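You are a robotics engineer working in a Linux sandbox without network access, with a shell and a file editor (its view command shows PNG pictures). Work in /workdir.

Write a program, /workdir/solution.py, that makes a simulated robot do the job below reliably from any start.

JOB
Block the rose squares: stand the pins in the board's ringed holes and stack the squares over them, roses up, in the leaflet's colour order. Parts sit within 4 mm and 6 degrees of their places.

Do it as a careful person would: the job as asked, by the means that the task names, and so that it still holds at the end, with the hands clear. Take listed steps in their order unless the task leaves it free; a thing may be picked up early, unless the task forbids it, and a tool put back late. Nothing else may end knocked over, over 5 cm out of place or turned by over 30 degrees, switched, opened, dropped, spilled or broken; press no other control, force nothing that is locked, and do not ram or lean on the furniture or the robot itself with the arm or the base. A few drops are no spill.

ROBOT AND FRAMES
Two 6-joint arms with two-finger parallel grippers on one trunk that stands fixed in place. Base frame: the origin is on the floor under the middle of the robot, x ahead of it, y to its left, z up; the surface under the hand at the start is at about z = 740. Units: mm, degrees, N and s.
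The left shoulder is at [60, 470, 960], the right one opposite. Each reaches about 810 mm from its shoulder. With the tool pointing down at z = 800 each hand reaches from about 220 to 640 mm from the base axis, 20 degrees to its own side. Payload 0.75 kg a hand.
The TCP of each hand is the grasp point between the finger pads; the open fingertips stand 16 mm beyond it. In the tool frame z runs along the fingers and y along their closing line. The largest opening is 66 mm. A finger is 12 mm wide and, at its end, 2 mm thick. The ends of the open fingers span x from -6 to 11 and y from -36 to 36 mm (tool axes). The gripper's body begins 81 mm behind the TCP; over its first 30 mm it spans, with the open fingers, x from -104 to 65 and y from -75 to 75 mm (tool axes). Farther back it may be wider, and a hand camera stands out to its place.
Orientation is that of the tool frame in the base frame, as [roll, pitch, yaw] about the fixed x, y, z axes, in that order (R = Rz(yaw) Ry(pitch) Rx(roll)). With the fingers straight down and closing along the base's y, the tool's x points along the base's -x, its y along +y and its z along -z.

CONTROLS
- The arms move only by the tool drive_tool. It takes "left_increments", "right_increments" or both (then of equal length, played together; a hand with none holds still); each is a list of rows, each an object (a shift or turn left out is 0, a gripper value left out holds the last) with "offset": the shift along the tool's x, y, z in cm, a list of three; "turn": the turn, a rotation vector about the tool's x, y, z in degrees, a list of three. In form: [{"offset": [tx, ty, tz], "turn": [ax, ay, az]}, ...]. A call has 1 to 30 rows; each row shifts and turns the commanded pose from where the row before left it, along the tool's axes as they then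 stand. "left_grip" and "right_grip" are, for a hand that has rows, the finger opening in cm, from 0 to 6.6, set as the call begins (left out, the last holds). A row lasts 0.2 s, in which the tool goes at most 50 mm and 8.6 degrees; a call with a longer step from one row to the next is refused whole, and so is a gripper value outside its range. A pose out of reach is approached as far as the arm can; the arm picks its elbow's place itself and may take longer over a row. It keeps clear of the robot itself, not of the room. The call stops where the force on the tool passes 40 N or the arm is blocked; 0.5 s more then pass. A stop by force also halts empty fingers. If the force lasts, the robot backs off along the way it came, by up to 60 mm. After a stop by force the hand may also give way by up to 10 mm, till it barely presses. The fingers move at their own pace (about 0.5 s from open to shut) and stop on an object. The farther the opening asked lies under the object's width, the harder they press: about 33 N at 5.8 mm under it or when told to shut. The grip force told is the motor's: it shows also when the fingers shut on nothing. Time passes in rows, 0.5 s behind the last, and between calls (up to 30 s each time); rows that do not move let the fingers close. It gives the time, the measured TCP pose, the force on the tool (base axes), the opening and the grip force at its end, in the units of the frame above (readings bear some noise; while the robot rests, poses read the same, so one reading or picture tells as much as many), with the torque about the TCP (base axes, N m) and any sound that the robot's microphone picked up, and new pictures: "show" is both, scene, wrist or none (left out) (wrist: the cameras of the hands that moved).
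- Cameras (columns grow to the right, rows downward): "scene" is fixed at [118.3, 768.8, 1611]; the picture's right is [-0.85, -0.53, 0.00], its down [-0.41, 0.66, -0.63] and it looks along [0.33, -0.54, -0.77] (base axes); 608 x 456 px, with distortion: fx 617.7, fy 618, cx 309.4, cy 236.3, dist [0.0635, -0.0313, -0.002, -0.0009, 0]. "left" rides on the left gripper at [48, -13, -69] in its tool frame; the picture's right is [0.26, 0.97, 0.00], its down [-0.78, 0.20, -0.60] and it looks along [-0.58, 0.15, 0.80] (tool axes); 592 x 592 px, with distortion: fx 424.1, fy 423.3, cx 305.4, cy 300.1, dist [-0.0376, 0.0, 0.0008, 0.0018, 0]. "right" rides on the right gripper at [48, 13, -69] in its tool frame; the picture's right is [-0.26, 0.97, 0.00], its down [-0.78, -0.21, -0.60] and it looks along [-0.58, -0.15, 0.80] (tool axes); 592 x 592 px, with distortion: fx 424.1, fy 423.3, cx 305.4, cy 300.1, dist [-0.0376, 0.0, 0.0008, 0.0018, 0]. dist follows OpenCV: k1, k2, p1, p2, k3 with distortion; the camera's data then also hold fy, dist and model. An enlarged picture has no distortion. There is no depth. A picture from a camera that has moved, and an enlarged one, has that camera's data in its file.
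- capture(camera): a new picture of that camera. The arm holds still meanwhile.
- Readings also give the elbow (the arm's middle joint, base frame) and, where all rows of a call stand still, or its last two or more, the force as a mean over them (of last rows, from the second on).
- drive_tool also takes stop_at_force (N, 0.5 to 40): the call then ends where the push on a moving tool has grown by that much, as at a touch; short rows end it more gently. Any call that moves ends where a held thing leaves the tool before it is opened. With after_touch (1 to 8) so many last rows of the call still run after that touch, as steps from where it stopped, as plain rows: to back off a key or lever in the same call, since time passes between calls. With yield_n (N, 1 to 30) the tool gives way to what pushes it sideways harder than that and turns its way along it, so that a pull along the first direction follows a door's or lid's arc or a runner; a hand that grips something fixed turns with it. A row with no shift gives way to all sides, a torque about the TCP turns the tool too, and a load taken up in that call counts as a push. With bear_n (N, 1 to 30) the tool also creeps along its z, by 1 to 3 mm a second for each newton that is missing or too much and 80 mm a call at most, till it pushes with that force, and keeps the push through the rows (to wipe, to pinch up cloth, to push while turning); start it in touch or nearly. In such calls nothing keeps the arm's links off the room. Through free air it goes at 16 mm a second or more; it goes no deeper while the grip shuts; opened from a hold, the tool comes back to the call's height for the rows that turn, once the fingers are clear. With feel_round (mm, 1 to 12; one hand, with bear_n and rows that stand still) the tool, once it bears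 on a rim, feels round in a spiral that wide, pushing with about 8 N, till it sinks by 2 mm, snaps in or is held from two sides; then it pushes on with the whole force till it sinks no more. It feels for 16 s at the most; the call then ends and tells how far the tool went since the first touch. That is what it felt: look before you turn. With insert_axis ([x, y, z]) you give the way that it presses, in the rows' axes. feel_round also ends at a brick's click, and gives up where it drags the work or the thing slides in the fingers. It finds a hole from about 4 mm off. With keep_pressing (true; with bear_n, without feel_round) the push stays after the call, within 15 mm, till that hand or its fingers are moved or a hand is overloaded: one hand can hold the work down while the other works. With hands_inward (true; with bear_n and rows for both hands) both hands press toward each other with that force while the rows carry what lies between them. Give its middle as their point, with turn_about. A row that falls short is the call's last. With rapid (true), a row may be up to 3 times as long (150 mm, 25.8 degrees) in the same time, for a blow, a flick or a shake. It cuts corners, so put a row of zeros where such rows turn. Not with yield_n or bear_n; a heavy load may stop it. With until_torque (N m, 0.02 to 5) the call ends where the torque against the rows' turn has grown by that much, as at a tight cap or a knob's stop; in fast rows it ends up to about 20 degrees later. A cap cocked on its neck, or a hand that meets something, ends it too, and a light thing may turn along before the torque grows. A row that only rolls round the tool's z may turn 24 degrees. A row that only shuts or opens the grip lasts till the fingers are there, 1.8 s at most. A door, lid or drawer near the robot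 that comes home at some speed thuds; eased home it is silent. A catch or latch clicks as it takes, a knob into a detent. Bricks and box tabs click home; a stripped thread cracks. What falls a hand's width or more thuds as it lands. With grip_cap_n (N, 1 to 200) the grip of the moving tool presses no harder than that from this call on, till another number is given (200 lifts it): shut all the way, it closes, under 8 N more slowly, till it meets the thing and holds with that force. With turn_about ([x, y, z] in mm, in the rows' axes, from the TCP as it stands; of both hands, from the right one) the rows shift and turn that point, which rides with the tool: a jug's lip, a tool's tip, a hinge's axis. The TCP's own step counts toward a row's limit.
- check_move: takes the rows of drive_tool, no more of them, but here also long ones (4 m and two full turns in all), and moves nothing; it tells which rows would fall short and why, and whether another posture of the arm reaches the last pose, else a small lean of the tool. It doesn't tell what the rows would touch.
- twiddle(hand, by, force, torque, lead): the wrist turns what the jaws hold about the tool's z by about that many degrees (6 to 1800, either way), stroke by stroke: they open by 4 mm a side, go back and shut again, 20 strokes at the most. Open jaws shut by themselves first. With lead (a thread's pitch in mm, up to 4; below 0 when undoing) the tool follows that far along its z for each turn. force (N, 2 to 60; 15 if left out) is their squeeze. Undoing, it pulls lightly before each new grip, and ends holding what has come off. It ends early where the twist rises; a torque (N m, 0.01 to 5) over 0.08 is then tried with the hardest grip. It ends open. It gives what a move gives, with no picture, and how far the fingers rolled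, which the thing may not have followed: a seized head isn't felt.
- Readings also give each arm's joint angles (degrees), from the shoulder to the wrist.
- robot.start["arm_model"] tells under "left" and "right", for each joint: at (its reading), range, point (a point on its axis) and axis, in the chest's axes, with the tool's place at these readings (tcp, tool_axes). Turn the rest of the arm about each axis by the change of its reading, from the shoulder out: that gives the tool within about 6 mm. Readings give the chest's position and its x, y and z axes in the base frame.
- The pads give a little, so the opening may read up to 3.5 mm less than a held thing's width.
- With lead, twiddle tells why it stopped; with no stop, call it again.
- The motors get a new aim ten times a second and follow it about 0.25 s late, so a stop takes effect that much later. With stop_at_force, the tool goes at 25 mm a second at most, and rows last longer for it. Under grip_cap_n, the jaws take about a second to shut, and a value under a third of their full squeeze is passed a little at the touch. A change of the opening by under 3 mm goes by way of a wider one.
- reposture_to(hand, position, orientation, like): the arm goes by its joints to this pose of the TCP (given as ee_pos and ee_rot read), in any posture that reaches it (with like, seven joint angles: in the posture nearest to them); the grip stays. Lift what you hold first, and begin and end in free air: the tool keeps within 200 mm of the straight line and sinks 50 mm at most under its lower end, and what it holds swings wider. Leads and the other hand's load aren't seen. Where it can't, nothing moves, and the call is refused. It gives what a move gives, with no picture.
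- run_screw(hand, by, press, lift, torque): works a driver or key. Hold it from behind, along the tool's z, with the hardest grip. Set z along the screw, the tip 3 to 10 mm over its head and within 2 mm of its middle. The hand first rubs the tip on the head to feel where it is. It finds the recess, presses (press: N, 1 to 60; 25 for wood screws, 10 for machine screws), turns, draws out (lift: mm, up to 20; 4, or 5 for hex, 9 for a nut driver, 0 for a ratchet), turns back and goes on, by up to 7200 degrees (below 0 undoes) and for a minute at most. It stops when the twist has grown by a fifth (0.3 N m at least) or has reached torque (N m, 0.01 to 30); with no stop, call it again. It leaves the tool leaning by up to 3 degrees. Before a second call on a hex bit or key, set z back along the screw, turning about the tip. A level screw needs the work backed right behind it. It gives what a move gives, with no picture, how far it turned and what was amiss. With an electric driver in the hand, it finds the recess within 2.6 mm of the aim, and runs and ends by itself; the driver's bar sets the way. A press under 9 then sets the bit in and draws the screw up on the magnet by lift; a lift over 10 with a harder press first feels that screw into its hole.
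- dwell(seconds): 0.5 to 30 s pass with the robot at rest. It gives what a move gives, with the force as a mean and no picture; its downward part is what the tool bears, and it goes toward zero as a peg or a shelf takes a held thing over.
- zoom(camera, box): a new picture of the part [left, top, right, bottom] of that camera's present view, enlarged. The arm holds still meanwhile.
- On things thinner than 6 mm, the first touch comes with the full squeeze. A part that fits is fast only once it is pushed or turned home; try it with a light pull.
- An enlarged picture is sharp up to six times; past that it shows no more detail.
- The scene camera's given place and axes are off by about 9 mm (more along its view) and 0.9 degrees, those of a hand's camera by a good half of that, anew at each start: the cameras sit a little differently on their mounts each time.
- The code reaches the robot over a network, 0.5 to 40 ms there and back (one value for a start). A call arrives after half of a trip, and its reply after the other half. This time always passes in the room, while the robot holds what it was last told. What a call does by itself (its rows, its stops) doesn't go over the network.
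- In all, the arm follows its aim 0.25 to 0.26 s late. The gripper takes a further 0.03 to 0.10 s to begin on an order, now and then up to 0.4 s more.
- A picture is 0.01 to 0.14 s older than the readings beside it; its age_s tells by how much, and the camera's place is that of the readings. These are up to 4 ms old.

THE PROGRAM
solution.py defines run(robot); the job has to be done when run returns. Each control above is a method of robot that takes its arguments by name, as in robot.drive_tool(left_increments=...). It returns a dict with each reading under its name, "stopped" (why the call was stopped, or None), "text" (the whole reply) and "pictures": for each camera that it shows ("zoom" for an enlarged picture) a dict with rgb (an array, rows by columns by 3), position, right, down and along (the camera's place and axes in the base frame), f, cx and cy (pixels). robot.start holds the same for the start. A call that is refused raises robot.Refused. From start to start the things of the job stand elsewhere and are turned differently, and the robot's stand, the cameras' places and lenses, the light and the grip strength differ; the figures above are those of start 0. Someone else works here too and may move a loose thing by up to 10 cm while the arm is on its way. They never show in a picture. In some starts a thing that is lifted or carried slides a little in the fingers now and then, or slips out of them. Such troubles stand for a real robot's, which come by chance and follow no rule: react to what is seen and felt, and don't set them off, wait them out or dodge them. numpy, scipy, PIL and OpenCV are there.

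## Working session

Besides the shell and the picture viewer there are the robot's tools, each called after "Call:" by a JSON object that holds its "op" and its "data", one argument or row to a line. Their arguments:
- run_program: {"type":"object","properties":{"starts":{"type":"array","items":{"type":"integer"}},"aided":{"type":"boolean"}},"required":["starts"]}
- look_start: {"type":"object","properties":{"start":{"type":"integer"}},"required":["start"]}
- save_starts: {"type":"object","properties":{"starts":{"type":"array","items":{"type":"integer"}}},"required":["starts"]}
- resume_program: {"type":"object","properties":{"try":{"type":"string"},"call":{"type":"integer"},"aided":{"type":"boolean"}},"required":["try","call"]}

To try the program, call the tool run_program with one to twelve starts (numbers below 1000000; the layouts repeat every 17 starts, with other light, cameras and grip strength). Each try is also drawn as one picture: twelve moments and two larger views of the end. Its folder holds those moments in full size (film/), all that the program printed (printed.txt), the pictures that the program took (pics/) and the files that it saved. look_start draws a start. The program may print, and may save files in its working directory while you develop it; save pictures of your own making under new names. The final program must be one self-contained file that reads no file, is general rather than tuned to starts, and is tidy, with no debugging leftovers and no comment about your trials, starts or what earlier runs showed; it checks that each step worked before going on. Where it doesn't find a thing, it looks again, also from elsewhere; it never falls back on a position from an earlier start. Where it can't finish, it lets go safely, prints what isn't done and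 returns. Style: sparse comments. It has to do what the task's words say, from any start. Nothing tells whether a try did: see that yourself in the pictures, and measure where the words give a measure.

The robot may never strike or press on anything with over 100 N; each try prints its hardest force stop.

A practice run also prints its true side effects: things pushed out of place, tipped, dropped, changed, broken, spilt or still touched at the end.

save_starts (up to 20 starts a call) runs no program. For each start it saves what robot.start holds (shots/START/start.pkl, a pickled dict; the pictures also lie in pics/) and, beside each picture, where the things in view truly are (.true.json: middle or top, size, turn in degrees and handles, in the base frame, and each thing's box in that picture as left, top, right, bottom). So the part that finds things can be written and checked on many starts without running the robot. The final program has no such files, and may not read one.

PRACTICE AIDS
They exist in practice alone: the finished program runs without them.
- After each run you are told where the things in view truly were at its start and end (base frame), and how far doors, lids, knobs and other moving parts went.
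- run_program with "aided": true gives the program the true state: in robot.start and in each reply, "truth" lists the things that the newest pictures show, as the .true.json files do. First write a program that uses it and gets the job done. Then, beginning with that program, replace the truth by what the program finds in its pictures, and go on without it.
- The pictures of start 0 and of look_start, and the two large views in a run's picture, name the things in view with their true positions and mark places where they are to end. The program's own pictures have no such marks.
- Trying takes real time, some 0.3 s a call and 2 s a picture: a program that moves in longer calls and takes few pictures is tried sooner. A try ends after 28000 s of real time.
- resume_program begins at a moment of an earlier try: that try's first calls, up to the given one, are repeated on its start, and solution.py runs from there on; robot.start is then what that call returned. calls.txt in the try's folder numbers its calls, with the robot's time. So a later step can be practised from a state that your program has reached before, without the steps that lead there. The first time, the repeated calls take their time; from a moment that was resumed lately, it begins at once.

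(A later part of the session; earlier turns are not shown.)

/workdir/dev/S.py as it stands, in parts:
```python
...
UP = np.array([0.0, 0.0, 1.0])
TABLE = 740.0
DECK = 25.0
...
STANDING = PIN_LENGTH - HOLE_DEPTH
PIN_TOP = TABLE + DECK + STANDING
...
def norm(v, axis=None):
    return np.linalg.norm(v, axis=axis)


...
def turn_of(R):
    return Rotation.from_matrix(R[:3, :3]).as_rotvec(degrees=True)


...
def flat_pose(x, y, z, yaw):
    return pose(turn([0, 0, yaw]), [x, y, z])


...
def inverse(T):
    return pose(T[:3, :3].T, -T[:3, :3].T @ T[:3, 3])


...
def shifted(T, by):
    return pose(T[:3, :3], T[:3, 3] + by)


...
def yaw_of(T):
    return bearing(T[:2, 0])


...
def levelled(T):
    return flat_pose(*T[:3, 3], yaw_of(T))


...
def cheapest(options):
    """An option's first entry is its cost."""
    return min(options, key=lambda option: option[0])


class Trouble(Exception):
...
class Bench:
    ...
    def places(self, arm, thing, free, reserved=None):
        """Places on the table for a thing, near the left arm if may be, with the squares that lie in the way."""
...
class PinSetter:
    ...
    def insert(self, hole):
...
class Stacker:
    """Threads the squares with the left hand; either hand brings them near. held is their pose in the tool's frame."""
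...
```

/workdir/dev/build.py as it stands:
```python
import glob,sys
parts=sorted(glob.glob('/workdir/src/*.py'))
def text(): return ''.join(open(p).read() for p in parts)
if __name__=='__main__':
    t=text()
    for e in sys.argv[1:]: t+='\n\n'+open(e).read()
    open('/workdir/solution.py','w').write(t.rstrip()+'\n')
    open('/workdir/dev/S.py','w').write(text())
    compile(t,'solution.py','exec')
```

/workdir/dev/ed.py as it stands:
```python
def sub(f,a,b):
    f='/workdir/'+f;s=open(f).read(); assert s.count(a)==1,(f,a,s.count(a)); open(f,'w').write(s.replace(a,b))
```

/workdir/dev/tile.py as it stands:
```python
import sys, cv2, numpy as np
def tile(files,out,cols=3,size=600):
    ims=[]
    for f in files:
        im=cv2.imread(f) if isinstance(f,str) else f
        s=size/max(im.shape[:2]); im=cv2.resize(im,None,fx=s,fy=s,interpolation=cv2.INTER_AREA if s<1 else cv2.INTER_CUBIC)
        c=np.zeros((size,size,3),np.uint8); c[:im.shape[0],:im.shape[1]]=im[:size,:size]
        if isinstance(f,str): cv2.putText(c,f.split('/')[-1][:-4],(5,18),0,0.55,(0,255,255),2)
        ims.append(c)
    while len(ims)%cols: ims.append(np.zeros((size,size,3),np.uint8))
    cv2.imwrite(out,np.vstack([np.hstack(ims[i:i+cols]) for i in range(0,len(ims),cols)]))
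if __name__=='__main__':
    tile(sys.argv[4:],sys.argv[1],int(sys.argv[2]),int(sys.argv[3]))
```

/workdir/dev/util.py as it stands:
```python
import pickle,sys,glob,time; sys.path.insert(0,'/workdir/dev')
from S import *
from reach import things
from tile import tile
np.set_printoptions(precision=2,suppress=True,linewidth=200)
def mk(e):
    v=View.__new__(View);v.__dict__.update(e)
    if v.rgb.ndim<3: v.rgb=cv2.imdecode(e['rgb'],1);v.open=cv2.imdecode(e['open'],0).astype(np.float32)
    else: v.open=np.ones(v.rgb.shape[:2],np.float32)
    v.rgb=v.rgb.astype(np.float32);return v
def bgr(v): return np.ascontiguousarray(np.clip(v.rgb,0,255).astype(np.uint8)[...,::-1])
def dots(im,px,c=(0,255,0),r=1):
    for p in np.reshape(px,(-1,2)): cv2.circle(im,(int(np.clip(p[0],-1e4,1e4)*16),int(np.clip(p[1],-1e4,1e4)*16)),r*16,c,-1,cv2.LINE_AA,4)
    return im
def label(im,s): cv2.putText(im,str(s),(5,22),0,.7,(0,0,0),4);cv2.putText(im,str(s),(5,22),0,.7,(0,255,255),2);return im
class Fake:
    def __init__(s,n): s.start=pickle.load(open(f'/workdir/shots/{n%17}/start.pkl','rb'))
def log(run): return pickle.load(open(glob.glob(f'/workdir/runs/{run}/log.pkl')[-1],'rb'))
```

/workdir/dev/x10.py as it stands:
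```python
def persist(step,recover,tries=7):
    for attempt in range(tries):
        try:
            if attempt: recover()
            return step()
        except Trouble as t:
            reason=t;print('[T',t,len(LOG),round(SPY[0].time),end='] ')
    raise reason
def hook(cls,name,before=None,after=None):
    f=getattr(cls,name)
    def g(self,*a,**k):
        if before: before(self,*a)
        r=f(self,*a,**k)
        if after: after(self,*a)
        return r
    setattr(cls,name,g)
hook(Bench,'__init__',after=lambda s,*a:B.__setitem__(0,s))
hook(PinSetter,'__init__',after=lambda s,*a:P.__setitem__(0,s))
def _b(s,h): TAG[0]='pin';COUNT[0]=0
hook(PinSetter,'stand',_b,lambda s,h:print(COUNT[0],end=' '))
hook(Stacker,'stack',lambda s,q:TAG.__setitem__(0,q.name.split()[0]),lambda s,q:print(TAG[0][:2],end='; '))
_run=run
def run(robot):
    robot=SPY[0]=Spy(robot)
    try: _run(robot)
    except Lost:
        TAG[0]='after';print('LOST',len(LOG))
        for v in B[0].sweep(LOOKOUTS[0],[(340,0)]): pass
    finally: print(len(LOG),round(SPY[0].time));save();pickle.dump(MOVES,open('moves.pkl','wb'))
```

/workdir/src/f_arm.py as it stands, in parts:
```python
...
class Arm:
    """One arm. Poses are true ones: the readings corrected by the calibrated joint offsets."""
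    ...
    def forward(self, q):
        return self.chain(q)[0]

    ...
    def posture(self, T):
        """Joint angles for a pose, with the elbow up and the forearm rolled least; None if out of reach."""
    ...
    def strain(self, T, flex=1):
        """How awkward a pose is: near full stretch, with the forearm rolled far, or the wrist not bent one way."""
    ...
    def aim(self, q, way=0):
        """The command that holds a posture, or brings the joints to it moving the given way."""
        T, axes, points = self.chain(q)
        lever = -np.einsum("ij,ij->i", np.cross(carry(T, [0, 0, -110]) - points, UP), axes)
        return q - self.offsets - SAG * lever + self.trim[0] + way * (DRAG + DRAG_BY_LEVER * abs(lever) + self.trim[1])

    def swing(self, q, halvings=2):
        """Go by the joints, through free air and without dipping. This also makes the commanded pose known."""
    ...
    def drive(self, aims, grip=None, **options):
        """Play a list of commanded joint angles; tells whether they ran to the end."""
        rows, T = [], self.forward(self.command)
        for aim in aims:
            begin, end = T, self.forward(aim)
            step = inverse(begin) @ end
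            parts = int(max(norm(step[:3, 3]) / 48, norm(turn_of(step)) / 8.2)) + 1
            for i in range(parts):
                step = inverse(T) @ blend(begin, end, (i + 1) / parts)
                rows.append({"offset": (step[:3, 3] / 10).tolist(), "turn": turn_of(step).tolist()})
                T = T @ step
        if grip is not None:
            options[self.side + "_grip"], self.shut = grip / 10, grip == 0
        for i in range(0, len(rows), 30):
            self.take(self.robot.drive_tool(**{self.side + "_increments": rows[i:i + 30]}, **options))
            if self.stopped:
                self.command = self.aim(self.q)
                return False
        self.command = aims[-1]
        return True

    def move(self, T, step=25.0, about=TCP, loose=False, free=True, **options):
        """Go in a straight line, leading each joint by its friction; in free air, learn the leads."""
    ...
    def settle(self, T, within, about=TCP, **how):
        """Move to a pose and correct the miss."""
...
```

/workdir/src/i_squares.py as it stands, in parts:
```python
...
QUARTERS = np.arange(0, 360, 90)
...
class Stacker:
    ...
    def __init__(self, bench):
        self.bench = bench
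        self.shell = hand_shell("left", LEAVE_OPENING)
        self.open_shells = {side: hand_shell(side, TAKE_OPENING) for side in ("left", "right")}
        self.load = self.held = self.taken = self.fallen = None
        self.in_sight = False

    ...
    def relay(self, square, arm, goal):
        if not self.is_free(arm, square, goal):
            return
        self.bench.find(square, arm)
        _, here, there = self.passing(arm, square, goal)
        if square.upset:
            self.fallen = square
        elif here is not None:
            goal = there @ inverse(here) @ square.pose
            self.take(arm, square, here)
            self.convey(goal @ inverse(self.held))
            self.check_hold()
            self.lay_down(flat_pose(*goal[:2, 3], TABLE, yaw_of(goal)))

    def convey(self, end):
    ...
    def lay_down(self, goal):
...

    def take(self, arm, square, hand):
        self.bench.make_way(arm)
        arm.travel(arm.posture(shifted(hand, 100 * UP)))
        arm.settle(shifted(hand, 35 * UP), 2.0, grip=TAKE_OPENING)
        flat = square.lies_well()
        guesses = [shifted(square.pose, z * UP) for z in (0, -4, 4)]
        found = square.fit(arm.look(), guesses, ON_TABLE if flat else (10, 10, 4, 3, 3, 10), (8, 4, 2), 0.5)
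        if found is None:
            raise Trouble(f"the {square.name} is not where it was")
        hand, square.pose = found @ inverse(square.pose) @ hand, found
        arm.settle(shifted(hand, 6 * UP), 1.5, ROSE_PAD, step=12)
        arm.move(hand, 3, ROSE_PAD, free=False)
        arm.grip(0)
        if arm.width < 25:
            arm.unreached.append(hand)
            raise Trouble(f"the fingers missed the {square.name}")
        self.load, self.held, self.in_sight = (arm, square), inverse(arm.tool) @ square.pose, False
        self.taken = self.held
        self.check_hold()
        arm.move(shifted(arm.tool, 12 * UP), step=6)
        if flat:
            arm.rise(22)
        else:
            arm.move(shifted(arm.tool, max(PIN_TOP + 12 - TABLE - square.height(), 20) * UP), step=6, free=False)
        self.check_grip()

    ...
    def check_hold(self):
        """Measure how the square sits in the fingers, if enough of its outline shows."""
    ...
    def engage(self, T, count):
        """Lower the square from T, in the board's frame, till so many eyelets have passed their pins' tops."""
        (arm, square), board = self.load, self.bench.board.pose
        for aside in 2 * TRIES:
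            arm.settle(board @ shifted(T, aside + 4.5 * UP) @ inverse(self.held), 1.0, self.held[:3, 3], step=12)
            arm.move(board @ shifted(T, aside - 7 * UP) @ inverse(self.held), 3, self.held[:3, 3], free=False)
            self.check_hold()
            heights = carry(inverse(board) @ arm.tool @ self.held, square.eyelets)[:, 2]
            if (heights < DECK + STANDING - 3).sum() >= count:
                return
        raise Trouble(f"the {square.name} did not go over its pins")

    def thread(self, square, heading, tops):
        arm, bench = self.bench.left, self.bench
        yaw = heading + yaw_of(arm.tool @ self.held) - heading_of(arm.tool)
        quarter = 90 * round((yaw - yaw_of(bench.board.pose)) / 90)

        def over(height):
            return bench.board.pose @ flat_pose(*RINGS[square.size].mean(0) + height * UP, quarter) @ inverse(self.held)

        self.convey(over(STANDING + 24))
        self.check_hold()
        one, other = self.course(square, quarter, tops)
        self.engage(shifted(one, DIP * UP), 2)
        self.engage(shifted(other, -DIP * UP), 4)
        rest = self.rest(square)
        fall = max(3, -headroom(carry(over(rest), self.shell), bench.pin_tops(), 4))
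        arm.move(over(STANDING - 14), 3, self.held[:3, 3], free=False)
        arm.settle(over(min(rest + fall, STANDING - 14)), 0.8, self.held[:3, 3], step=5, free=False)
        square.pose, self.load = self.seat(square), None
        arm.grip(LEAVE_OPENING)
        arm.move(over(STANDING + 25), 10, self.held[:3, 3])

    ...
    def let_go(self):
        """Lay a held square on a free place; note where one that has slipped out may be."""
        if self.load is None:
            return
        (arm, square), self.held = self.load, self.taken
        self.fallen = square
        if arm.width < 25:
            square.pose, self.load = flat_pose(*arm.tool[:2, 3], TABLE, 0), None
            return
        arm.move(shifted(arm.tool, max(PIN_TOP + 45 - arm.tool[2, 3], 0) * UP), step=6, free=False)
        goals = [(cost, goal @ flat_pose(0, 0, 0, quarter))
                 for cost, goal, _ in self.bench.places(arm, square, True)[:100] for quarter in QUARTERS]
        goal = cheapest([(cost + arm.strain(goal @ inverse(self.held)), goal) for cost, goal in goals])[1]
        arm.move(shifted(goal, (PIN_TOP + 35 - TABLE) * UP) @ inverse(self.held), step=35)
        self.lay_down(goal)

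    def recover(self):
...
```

View /workdir/dev/t.png

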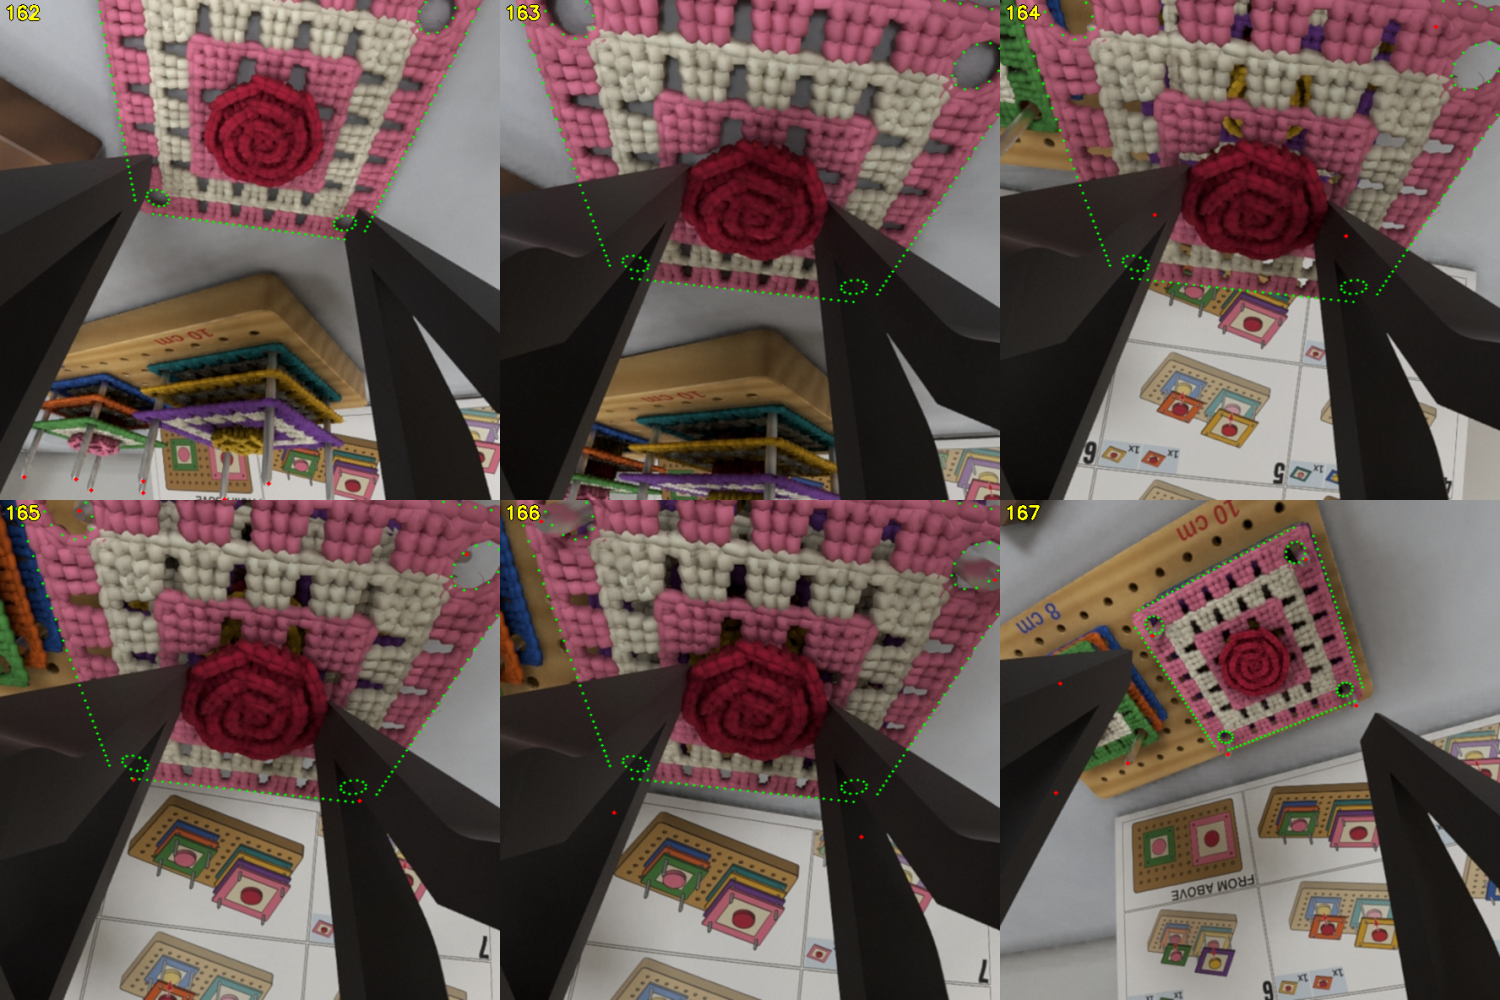

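```bash
cd /workdir; cat > /tmp/e5.py <<'E'
import sys;sys.path.insert(0,'dev')
from ed import sub
f='src/i_squares.py'
sub(f,'''        arm.settle(over(min(rest + fall, STANDING - 14)), 0.8, self.held[:3, 3], step=5, free=False)
''','''        # Once on its pins the square is let go in any case; the next look tells whether it sits right.
        with contextlib.suppress(Trouble):
            self.check_hold()
            arm.settle(over(min(rest + fall, STANDING - 14)), 0.8, self.held[:3, 3], step=5, free=False)
''')
sub(f,'''            if (heights < DECK + STANDING - 3).sum() >= count:
                return
''','''            if (heights < DECK + STANDING - 3).sum() >= count:
                return
            if arm.posture(board @ T @ inverse(self.held)) is None:
                break
''')
sub(f,'self.load = self.held = self.taken = self.fallen = None','self.load = self.held = self.taken = self.refuge = self.fallen = None')
sub(f,'''            self.take(arm, square, here)
''','''            goal = flat_pose(*goal[:2, 3], TABLE, yaw_of(goal))
            self.take(arm, square, here, goal)
''')
sub(f,'''            self.lay_down(flat_pose(*goal[:2, 3], TABLE, yaw_of(goal)))
''','''            self.lay_down(goal)
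''')
sub(f,'def take(self, arm, square, hand):','def take(self, arm, square, hand, goal=None):')
sub(f,'''        self.taken = self.held
''','''        self.taken, self.refuge = self.held, levelled(found) if flat else goal
''')
sub(f,'''Lay a held square on a free place; note''','''Lay a held square back, or on if it lay badly; note''')
sub(f,'''        goals = [(cost, goal @ flat_pose(0, 0, 0, quarter))
                 for cost, goal, _ in self.bench.places(arm, square, True)[:100] for quarter in QUARTERS]
        goal = cheapest([(cost + arm.strain(goal @ inverse(self.held)), goal) for cost, goal in goals])[1]
        arm.move(shifted(goal, (PIN_TOP + 35 - TABLE) * UP) @ inverse(self.held), step=35)
        self.lay_down(goal)
''','''        arm.move(shifted(self.refuge, (PIN_TOP + 35 - TABLE) * UP) @ inverse(self.held), step=35)
        arm.swing(arm.q)
        self.lay_down(self.refuge)
''')
f='src/f_arm.py'
sub(f,'''            if self.stopped:
                self.command = self.aim(self.q)
                return False
        self.command = aims[-1]
        return True
''','''            if self.stopped:
                break
        miss = inverse(T) @ self.forward(self.aim(self.q))
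        done = not self.stopped and norm(miss[:3, 3]) < 30 and norm(turn_of(miss)) < 8
        self.command = aims[-1] if done else self.aim(self.q)
        return done
''')
E
python3 /tmp/e5.py; grep -n "goal = there" -A8 src/i_squares.py; cat > /tmp/q.py <<'E'
import sys;sys.path.insert(0,'dev')
from util import *
a=Arm(Fake(0),'left');r=Arm(Fake(0),'right');E=[]
for d in sorted(glob.glob('runs/03[4567]_*')+glob.glob('runs/04[13]_*')+glob.glob('runs/029_*')):
    try: M=pickle.load(open(d+'/moves.pkl','rb'))
    except Exception: continue
    if '043_start83' in d: M=M[:278]
    for i,m in enumerate(M):
        x=a if m.get('side','left')=='left' else r
        e=inverse(x.forward(m['cmd']))@x.forward(x.aim(m['q']));E.append((norm(e[:3,3]),norm(turn_of(e)),d[5:],i))
print(len(E));print(sorted(E)[::-1][:10]);print(sorted(E,key=lambda e:-e[1])[:6])
E
python3 /tmp/q.py | sed 's/np.float64//g' | cut -c1-900
```

```text
135:            goal = there @ inverse(here) @ square.pose
136-            goal = flat_pose(*goal[:2, 3], TABLE, yaw_of(goal))
137-            self.take(arm, square, here, goal)
138-            self.convey(goal @ inverse(self.held))
139-            self.check_hold()
140-            self.lay_down(goal)
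141-
142-    def convey(self, end):
143-        """Carry the held square till the hand is above a pose; it keeps low as far as the way is clear."""
10769
[((20.109388042553963), (2.9038272950166704), '034_start20', 92), ((18.961056713882186), (2.351447305832288), '034_start20', 91), ((14.343187124123325), (1.2367372154851213), '036_start54', 196), ((12.404563784600224), (1.554861614533472), '036_start53', 322), ((12.258262285690106), (1.2032055690661307), '034_start22', 132), ((11.578560580041604), (0.7505110502501545), '034_start20', 99), ((11.357734379152769), (1.5244525772406616), '036_start53', 330), ((11.108341960292526), (0.7518321844577068), '035_start40', 115), ((10.953159711733308), (1.178701929400536), '036_start53', 328), ((10.244393019122684), (0.8372765981783811), '035_start46', 255)]
[((20.109388042553963), (2.9038272950166704), '034_start20', 92), ((18.961056713882186), (2.351447305832288), '034_start20', 91), ((12.404563784600224), (1.554861614533472), '036_start53', 322), ((11.357734379152769), (1.5244525772406616), '036_start53', 330), ((9.866600523706648), (1.361518005254277), '036_start53', 335), ((8.008978409692473), (1.281807771747248), '035_start35', 69)]
```

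```bash
cd /workdir; python3 - <<'E'
import sys;sys.path.insert(0,'dev')
from ed import sub
sub('src/f_arm.py','< 30 and norm(turn_of(miss)) < 8','< 25 and norm(turn_of(miss)) < 5')
E
cat > dev/x17.py <<'E'
FAILED=set()
_en=Stacker.engage
def engage(self,T,count):
    _en(self,T,count);n=self.load[1].name
    if count==(4 if len(n)%2 else 2) and n not in FAILED: FAILED.add(n);raise Trouble('forced')
Stacker.engage=engage
_cv=Stacker.convey
def convey(self,end):
    _cv(self,end);n=(self.load[0].side,'relay')
    if end[2,3]<800 and n not in FAILED: FAILED.add(n);raise Trouble('forced relay')
Stacker.convey=convey
E
python3 dev/build.py dev/x_common.py dev/x10.py dev/x17.py
```

```text
(no output)
```

Call:
{"op": "run_program", "data": {
  "starts": [83,9,10,6],
  "aided": true
}}

```text
start 83: the program ran to its end; ended at 1792 s after 1412 calls; force stops 0; side effects: none; picture: runs/044_start83/film.png
truly, at the start (base frame, mm): blocking board middle [644.0, 103.0, 752.0], turned -99.0 degrees; blocking pin middle [413.0, 172.0, 789.0], turned -86.0 degrees; blocking pin middle [449.0, 174.0, 789.0], turned -86.0 degrees; blocking pin middle [416.0, 132.0, 789.0], turned -86.0 degrees; blocking pin middle [452.0, 134.0, 789.0], turned -86.0 degrees; large rose square middle [461.0, 292.0, 747.0], turned -109.0 degrees; large rose square middle [667.0, -132.0, 747.0], turned -116.0 degrees; large rose square middle [654.0, 342.0, 747.0], turned -157.0 degrees; large rose square middle [487.0, -124.0, 747.0], turned 20.0 degrees; blocking pin middle [419.0, 92.0, 789.0], turned -86.0 degrees; blocking pin middle [455.0, 94.0, 789.0], turned -86.0 degrees; blocking pin middle [422.0, 52.0, 789.0], turned -86.0 degrees; blocking pin middle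 [458.0, 55.0, 789.0], turned -86.0 degrees; small rose square middle [428.0, -265.0, 747.0], turned -59.0 degrees; small rose square middle [493.0, 479.0, 747.0], turned 84.0 degrees; small rose square middle [625.0, -292.0, 747.0], turned 5.0 degrees
truly, at the end (base frame, mm): blocking board middle [635.0, 110.0, 752.0], turned -97.0 degrees; blocking pin middle [598.0, 143.0, 790.0], turned -82.0 degrees; blocking pin middle [678.0, 135.0, 789.0], turned -81.0 degrees; blocking pin middle [687.0, 215.0, 789.0], turned -53.0 degrees; blocking pin middle [607.0, 224.0, 789.0], turned -79.0 degrees; large rose square middle [644.0, 180.0, 772.0], turned 173.0 degrees; large rose square middle [643.0, 180.0, 787.0], turned -97.0 degrees; large rose square middle [642.0, 180.0, 802.0], turned 173.0 degrees; large rose square middle [642.0, 180.0, 817.0], turned -6.0 degrees; blocking pin middle [643.0, 19.0, 789.0], turned -23.0 degrees; blocking pin middle [650.0, 79.0, 789.0], turned -82.0 degrees; blocking pin middle [584.0, 26.0, 790.0], turned -82.0 degrees; blocking pin middle [591.0, 86.0, 790.0], turned -82.0 degrees; small rose square middle [616.0, 52.0, 772.0], turned -6.0 degrees; small rose square middle [617.0, 53.0, 787.0], turned 83.0 degrees; small rose square middle [616.0, 53.0, 802.0], turned 84.0 degrees
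1 1 1 1 1 1 1 1 [T forced 84 506] >l teal te; [T forced relay 100 619] >r blue >r blue [T forced 115 727] >l blue bl; [T forced relay 137 881] >l pink >r pink >r yellow (slid 160 [0 0 0] [1 0 4]) [T forced 161 1038] >l yellow ye; (slid 176 [4 0 1] [1 0 2]) [T forced 180 1159] >l orange (slid 185 [4 1 1] [-1  0  1]) or; [T forced 199 1291] >l purple pu; >r green [T forced 223 1445] >l green [T the green square did not go over its pins 237 1542] >l green gr; >r pink [T forced 263 1712] >l pink pi; Done: the pins stand in the ringed holes and the squares are stacked over them.
274 1792

start 9: the program ran to its end; ended at 1651 s after 1335 calls; force stops 0; side effects: none; picture: runs/044_start9/film.png
truly, at the start (base frame, mm): blocking board middle [486.0, 145.0, 752.0], turned -90.0 degrees; blocking pin middle [324.0, 160.0, 789.0], turned -96.0 degrees; blocking pin middle [360.0, 157.0, 789.0], turned -96.0 degrees; blocking pin middle [320.0, 121.0, 789.0], turned -96.0 degrees; blocking pin middle [356.0, 117.0, 789.0], turned -96.0 degrees; large rose square middle [321.0, 291.0, 747.0], turned 112.0 degrees; large rose square middle [543.0, -66.0, 747.0], turned -97.0 degrees; large rose square middle [549.0, 356.0, 747.0], turned 98.0 degrees; large rose square middle [341.0, -85.0, 747.0], turned -171.0 degrees; blocking pin middle [316.0, 81.0, 789.0], turned -96.0 degrees; blocking pin middle [351.0, 77.0, 789.0], turned -96.0 degrees; blocking pin middle [311.0, 41.0, 789.0], turned -96.0 degrees; blocking pin middle [347.0, 37.0, 789.0], turned -96.0 degrees; small rose square middle [333.0, -226.0, 747.0], turned -82.0 degrees; small rose square middle [425.0, 463.0, 747.0], turned 81.0 degrees; small rose square middle [528.0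, -230.0, 747.0], turned 167.0 degrees
truly, at the end (base frame, mm): blocking board middle [486.0, 145.0, 752.0], turned -90.0 degrees; blocking pin middle [525.0, 175.0, 790.0], turned -77.0 degrees; blocking pin middle [525.0, 255.0, 789.0], turned -73.0 degrees; blocking pin middle [446.0, 174.0, 790.0], turned -81.0 degrees; blocking pin middle [445.0, 254.0, 789.0], turned -75.0 degrees; large rose square middle [485.0, 215.0, 772.0], turned 90.0 degrees; large rose square middle [485.0, 214.0, 787.0], turned -90.0 degrees; large rose square middle [485.0, 214.0, 802.0], turned 90.0 degrees; large rose square middle [485.0, 214.0, 817.0], turned -90.0 degrees; blocking pin middle [507.0, 56.0, 790.0], turned -84.0 degrees; blocking pin middle [506.0, 115.0, 789.0], turned -82.0 degrees; blocking pin middle [447.0, 55.0, 790.0], turned -89.0 degrees; blocking pin middle [446.0, 114.0, 789.0], turned -85.0 degrees; small rose square middle [476.0, 85.0, 772.0], turned -89.0 degrees; small rose square middle [476.0, 86.0, 787.0], turned 1.0 degrees; small rose square middle [476.0, 86.0, 802.0], turned -180.0 degrees
1 2 1 1 2 1 1 1 [T forced 100 547] >l teal te; [T forced relay 116 664] >l pink >l pink [T forced relay 128 758] >r blue >r blue [T forced 143 861] >l blue (slid 148 [ 1 -2  3] [0 0 0]) bl; >r yellow [T forced 168 1040] >l yellow ye; [T forced 187 1164] >l orange or; [T forced 206 1297] >l purple pu; >r green [T forced 230 1448] >l green gr; [T forced 249 1574] >l pink pi; Done: the pins stand in the ringed holes and the squares are stacked over them.
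260 1650

start 10: the program ran to its end; ended at 1594 s after 1273 calls; force stops 0; side effects: none; picture: runs/044_start10/film.png
truly, at the start (base frame, mm): blocking board middle [536.0, 219.0, 752.0], turned -81.0 degrees; blocking pin middle [292.0, 249.0, 789.0], turned -91.0 degrees; blocking pin middle [328.0, 249.0, 789.0], turned -91.0 degrees; blocking pin middle [291.0, 209.0, 789.0], turned -91.0 degrees; blocking pin middle [327.0, 209.0, 789.0], turned -91.0 degrees; large rose square middle [354.0, 367.0, 747.0], turned -64.0 degrees; large rose square middle [574.0, -30.0, 747.0], turned -72.0 degrees; large rose square middle [685.0, 478.0, 747.0], turned -179.0 degrees; large rose square middle [385.0, -16.0, 747.0], turned 27.0 degrees; blocking pin middle [290.0, 169.0, 789.0], turned -91.0 degrees; blocking pin middle [326.0, 169.0, 789.0], turned -91.0 degrees; blocking pin middle [289.0, 129.0, 789.0], turned -91.0 degrees; blocking pin middle [325.0, 129.0, 789.0], turned -91.0 degrees; small rose square middle [372.0, -185.0, 747.0], turned -53.0 degrees; small rose square middle [425.0, 491.0, 747.0], turned -88.0 degrees; small rose square middle [626.0, -180.0, 747.0], turned -23.0 degrees
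truly, at the end (base frame, mm): blocking board middle [536.0, 219.0, 752.0], turned -81.0 degrees; blocking pin middle [571.0, 255.0, 789.0], turned -69.0 degrees; blocking pin middle [559.0, 333.0, 790.0], turned -65.0 degrees; blocking pin middle [491.0, 243.0, 789.0], turned -66.0 degrees; blocking pin middle [479.0, 321.0, 789.0], turned -65.0 degrees; large rose square middle [525.0, 287.0, 772.0], turned -81.0 degrees; large rose square middle [526.0, 288.0, 787.0], turned 9.0 degrees; large rose square middle [525.0, 288.0, 802.0], turned -172.0 degrees; large rose square middle [525.0, 288.0, 817.0], turned 9.0 degrees; blocking pin middle [510.0, 124.0, 789.0], turned -74.0 degrees; blocking pin middle [500.0, 183.0, 789.0], turned -74.0 degrees; small rose square middle [535.0, 158.0, 772.0], turned -82.0 degrees; small rose square middle [535.0, 158.0, 787.0], turned -172.0 degrees; small rose square middle [534.0, 157.0, 802.0], turned 9.0 degrees; mobile spiral middle [369.0, -480.0, 754.0], turned -90.0 degrees; mobile spiral middle [369.0, -414.0, 754.0], turned -90.0 degrees
2 2 2 2 2 1 1 2 [T forced 101 551] >l teal te; [T forced relay 117 656] >l pink >l pink [T forced relay 129 746] >r blue >r blue [T forced 144 852] >l blue bl; >r yellow [T forced 169 1016] >l yellow (slid 175 [ 0  1 -7] [1 0 3]) ye; [T forced 188 1132] >l orange or; [T forced 207 1254] >l purple pu; >r green [T forced 231 1401] >l green gr; [T forced 250 1516] >l pink pi; Done: the pins stand in the ringed holes and the squares are stacked over them.
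261 1594

start 6: the program ran to its end; ended at 1594 s after 1270 calls; force stops 0; side effects: none; picture: runs/044_start6/film.png
truly, at the start (base frame, mm): blocking board middle [634.0, 97.0, 752.0], turned -88.0 degrees; blocking pin middle [388.0, 89.0, 789.0], turned -87.0 degrees; blocking pin middle [424.0, 90.0, 789.0], turned -87.0 degrees; blocking pin middle [390.0, 49.0, 789.0], turned -87.0 degrees; blocking pin middle [426.0, 50.0, 789.0], turned -87.0 degrees; large rose square middle [456.0, 240.0, 747.0], turned -29.0 degrees; large rose square middle [648.0, -191.0, 747.0], turned -19.0 degrees; large rose square middle [680.0, 309.0, 747.0], turned -18.0 degrees; large rose square middle [436.0, -146.0, 747.0], turned -1.0 degrees; blocking pin middle [392.0, 9.0, 789.0], turned -87.0 degrees; blocking pin middle [428.0, 11.0, 789.0], turned -87.0 degrees; blocking pin middle [394.0, -31.0, 789.0], turned -87.0 degrees; blocking pin middle [430.0, -29.0, 789.0], turned -87.0 degrees; small rose square middle [435.0, -336.0, 747.0], turned -147.0 degrees; small rose square middle [591.0, 450.0, 747.0], turned -174.0 degrees; small rose square middle [609.0, -338.0, 747.0], turned 92.0 degrees
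truly, at the end (base frame, mm): blocking board middle [615.0, 110.0, 752.0], turned -88.0 degrees; blocking pin middle [573.0, 137.0, 789.0], turned -73.0 degrees; blocking pin middle [653.0, 141.0, 789.0], turned -73.0 degrees; blocking pin middle [650.0, 221.0, 790.0], turned -67.0 degrees; blocking pin middle [571.0, 218.0, 790.0], turned -68.0 degrees; large rose square middle [611.0, 180.0, 772.0], turned 3.0 degrees; large rose square middle [612.0, 180.0, 787.0], turned 2.0 degrees; large rose square middle [612.0, 180.0, 802.0], turned 2.0 degrees; large rose square middle [612.0, 180.0, 817.0], turned 2.0 degrees; blocking pin middle [639.0, 21.0, 789.0], turned -77.0 degrees; blocking pin middle [636.0, 81.0, 789.0], turned -76.0 degrees; blocking pin middle [579.0, 19.0, 789.0], turned -74.0 degrees; blocking pin middle [577.0, 79.0, 789.0], turned -79.0 degrees; small rose square middle [606.0, 50.0, 772.0], turned -87.0 degrees; small rose square middle [606.0, 50.0, 787.0], turned 93.0 degrees; small rose square middle [607.0, 50.0, 802.0], turned -178.0 degrees
1 1 1 1 1 1 1 1 [T forced 84 484] >l teal te; [T forced relay 100 598] >l pink >l pink [T forced relay 112 687] >r blue >r blue [T forced 127 796] >l blue bl; >r yellow [T forced 152 964] >l yellow ye; [T forced 171 1091] >l orange or; [T forced 190 1216] >l purple pu; >r green [T forced 214 1373] >l green (moved board 214 [   7 -122]) (moved board 215 [ -4 122]) gr; [T forced 235 1513] >l pink (moved board 235 [   7 -123]) (moved board 236 [ -4 122]) pi; Done: the pins stand in the ringed holes and the squares are stacked over them.
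248 1594
```

```bash
cd /workdir; ls; ls src dev | head -100; wc -l src/*.py
```

```text
dev
pics
runs
shots
solution.py
src
start0
dev:
D2.pkl
D4.pkl
S.py
a1.py
a10.py
a11.py
a12.py
a13.py
a14.py
a15.py
a2.py
a3.py
a4.py
a5.py
a6.py
a7.py
a8.py
a9.py
base.py
build.py
c1.py
cal.pkl
cov.py
ed.py
ends.py
ends2.py
fallback1.py
fallback2.py
fallback3.py
fallback4.py
kin.py
last.py
lay.py
len.pkl
m0.png
m1.png
m1.py
m2.png
meas.py
mont.py
moved.py
p1.py
p10.py
p11.py
p12.py
p13.py
p14.py
p2.py
p3.py
p4.py
p5.py
p6.py
p7.py
p8.py
p9.py
plot.py
pre.pkl
r2.py
reach.py
shape.py
show.py
t.png
t1.png
t2.png
t_bm.py
t_board.py
t_cal.py
t_cal2.py
t_cal3.py
t_desc.py
t_face.py
t_few.py
t_few2.py
t_len.py
t_loose.py
t_m.py
t_match.py
t_mv.py
t_mv2.py
t_pins.py
t_pre.py
t_pre2.py
t_pre3.py
t_pre4.py
t_same.py
t_seat.py
t_seek.py
t_spot.py
t_stuck.py
t_stuck2.py
t_tip.py
tile.py
tr.py
util.py
v1.py
v10.py
v11.py
v12.py
v2.py
  123 src/a_geom.py
   76 src/b_cam.py
  216 src/c_things.py
   90 src/d_board.py
  122 src/d_pinview.py
   73 src/e_hand.py
  282 src/f_arm.py
  176 src/g_job.py
  325 src/h_pins.py
  401 src/i_squares.py
   36 src/j_run.py
 1920 total
```

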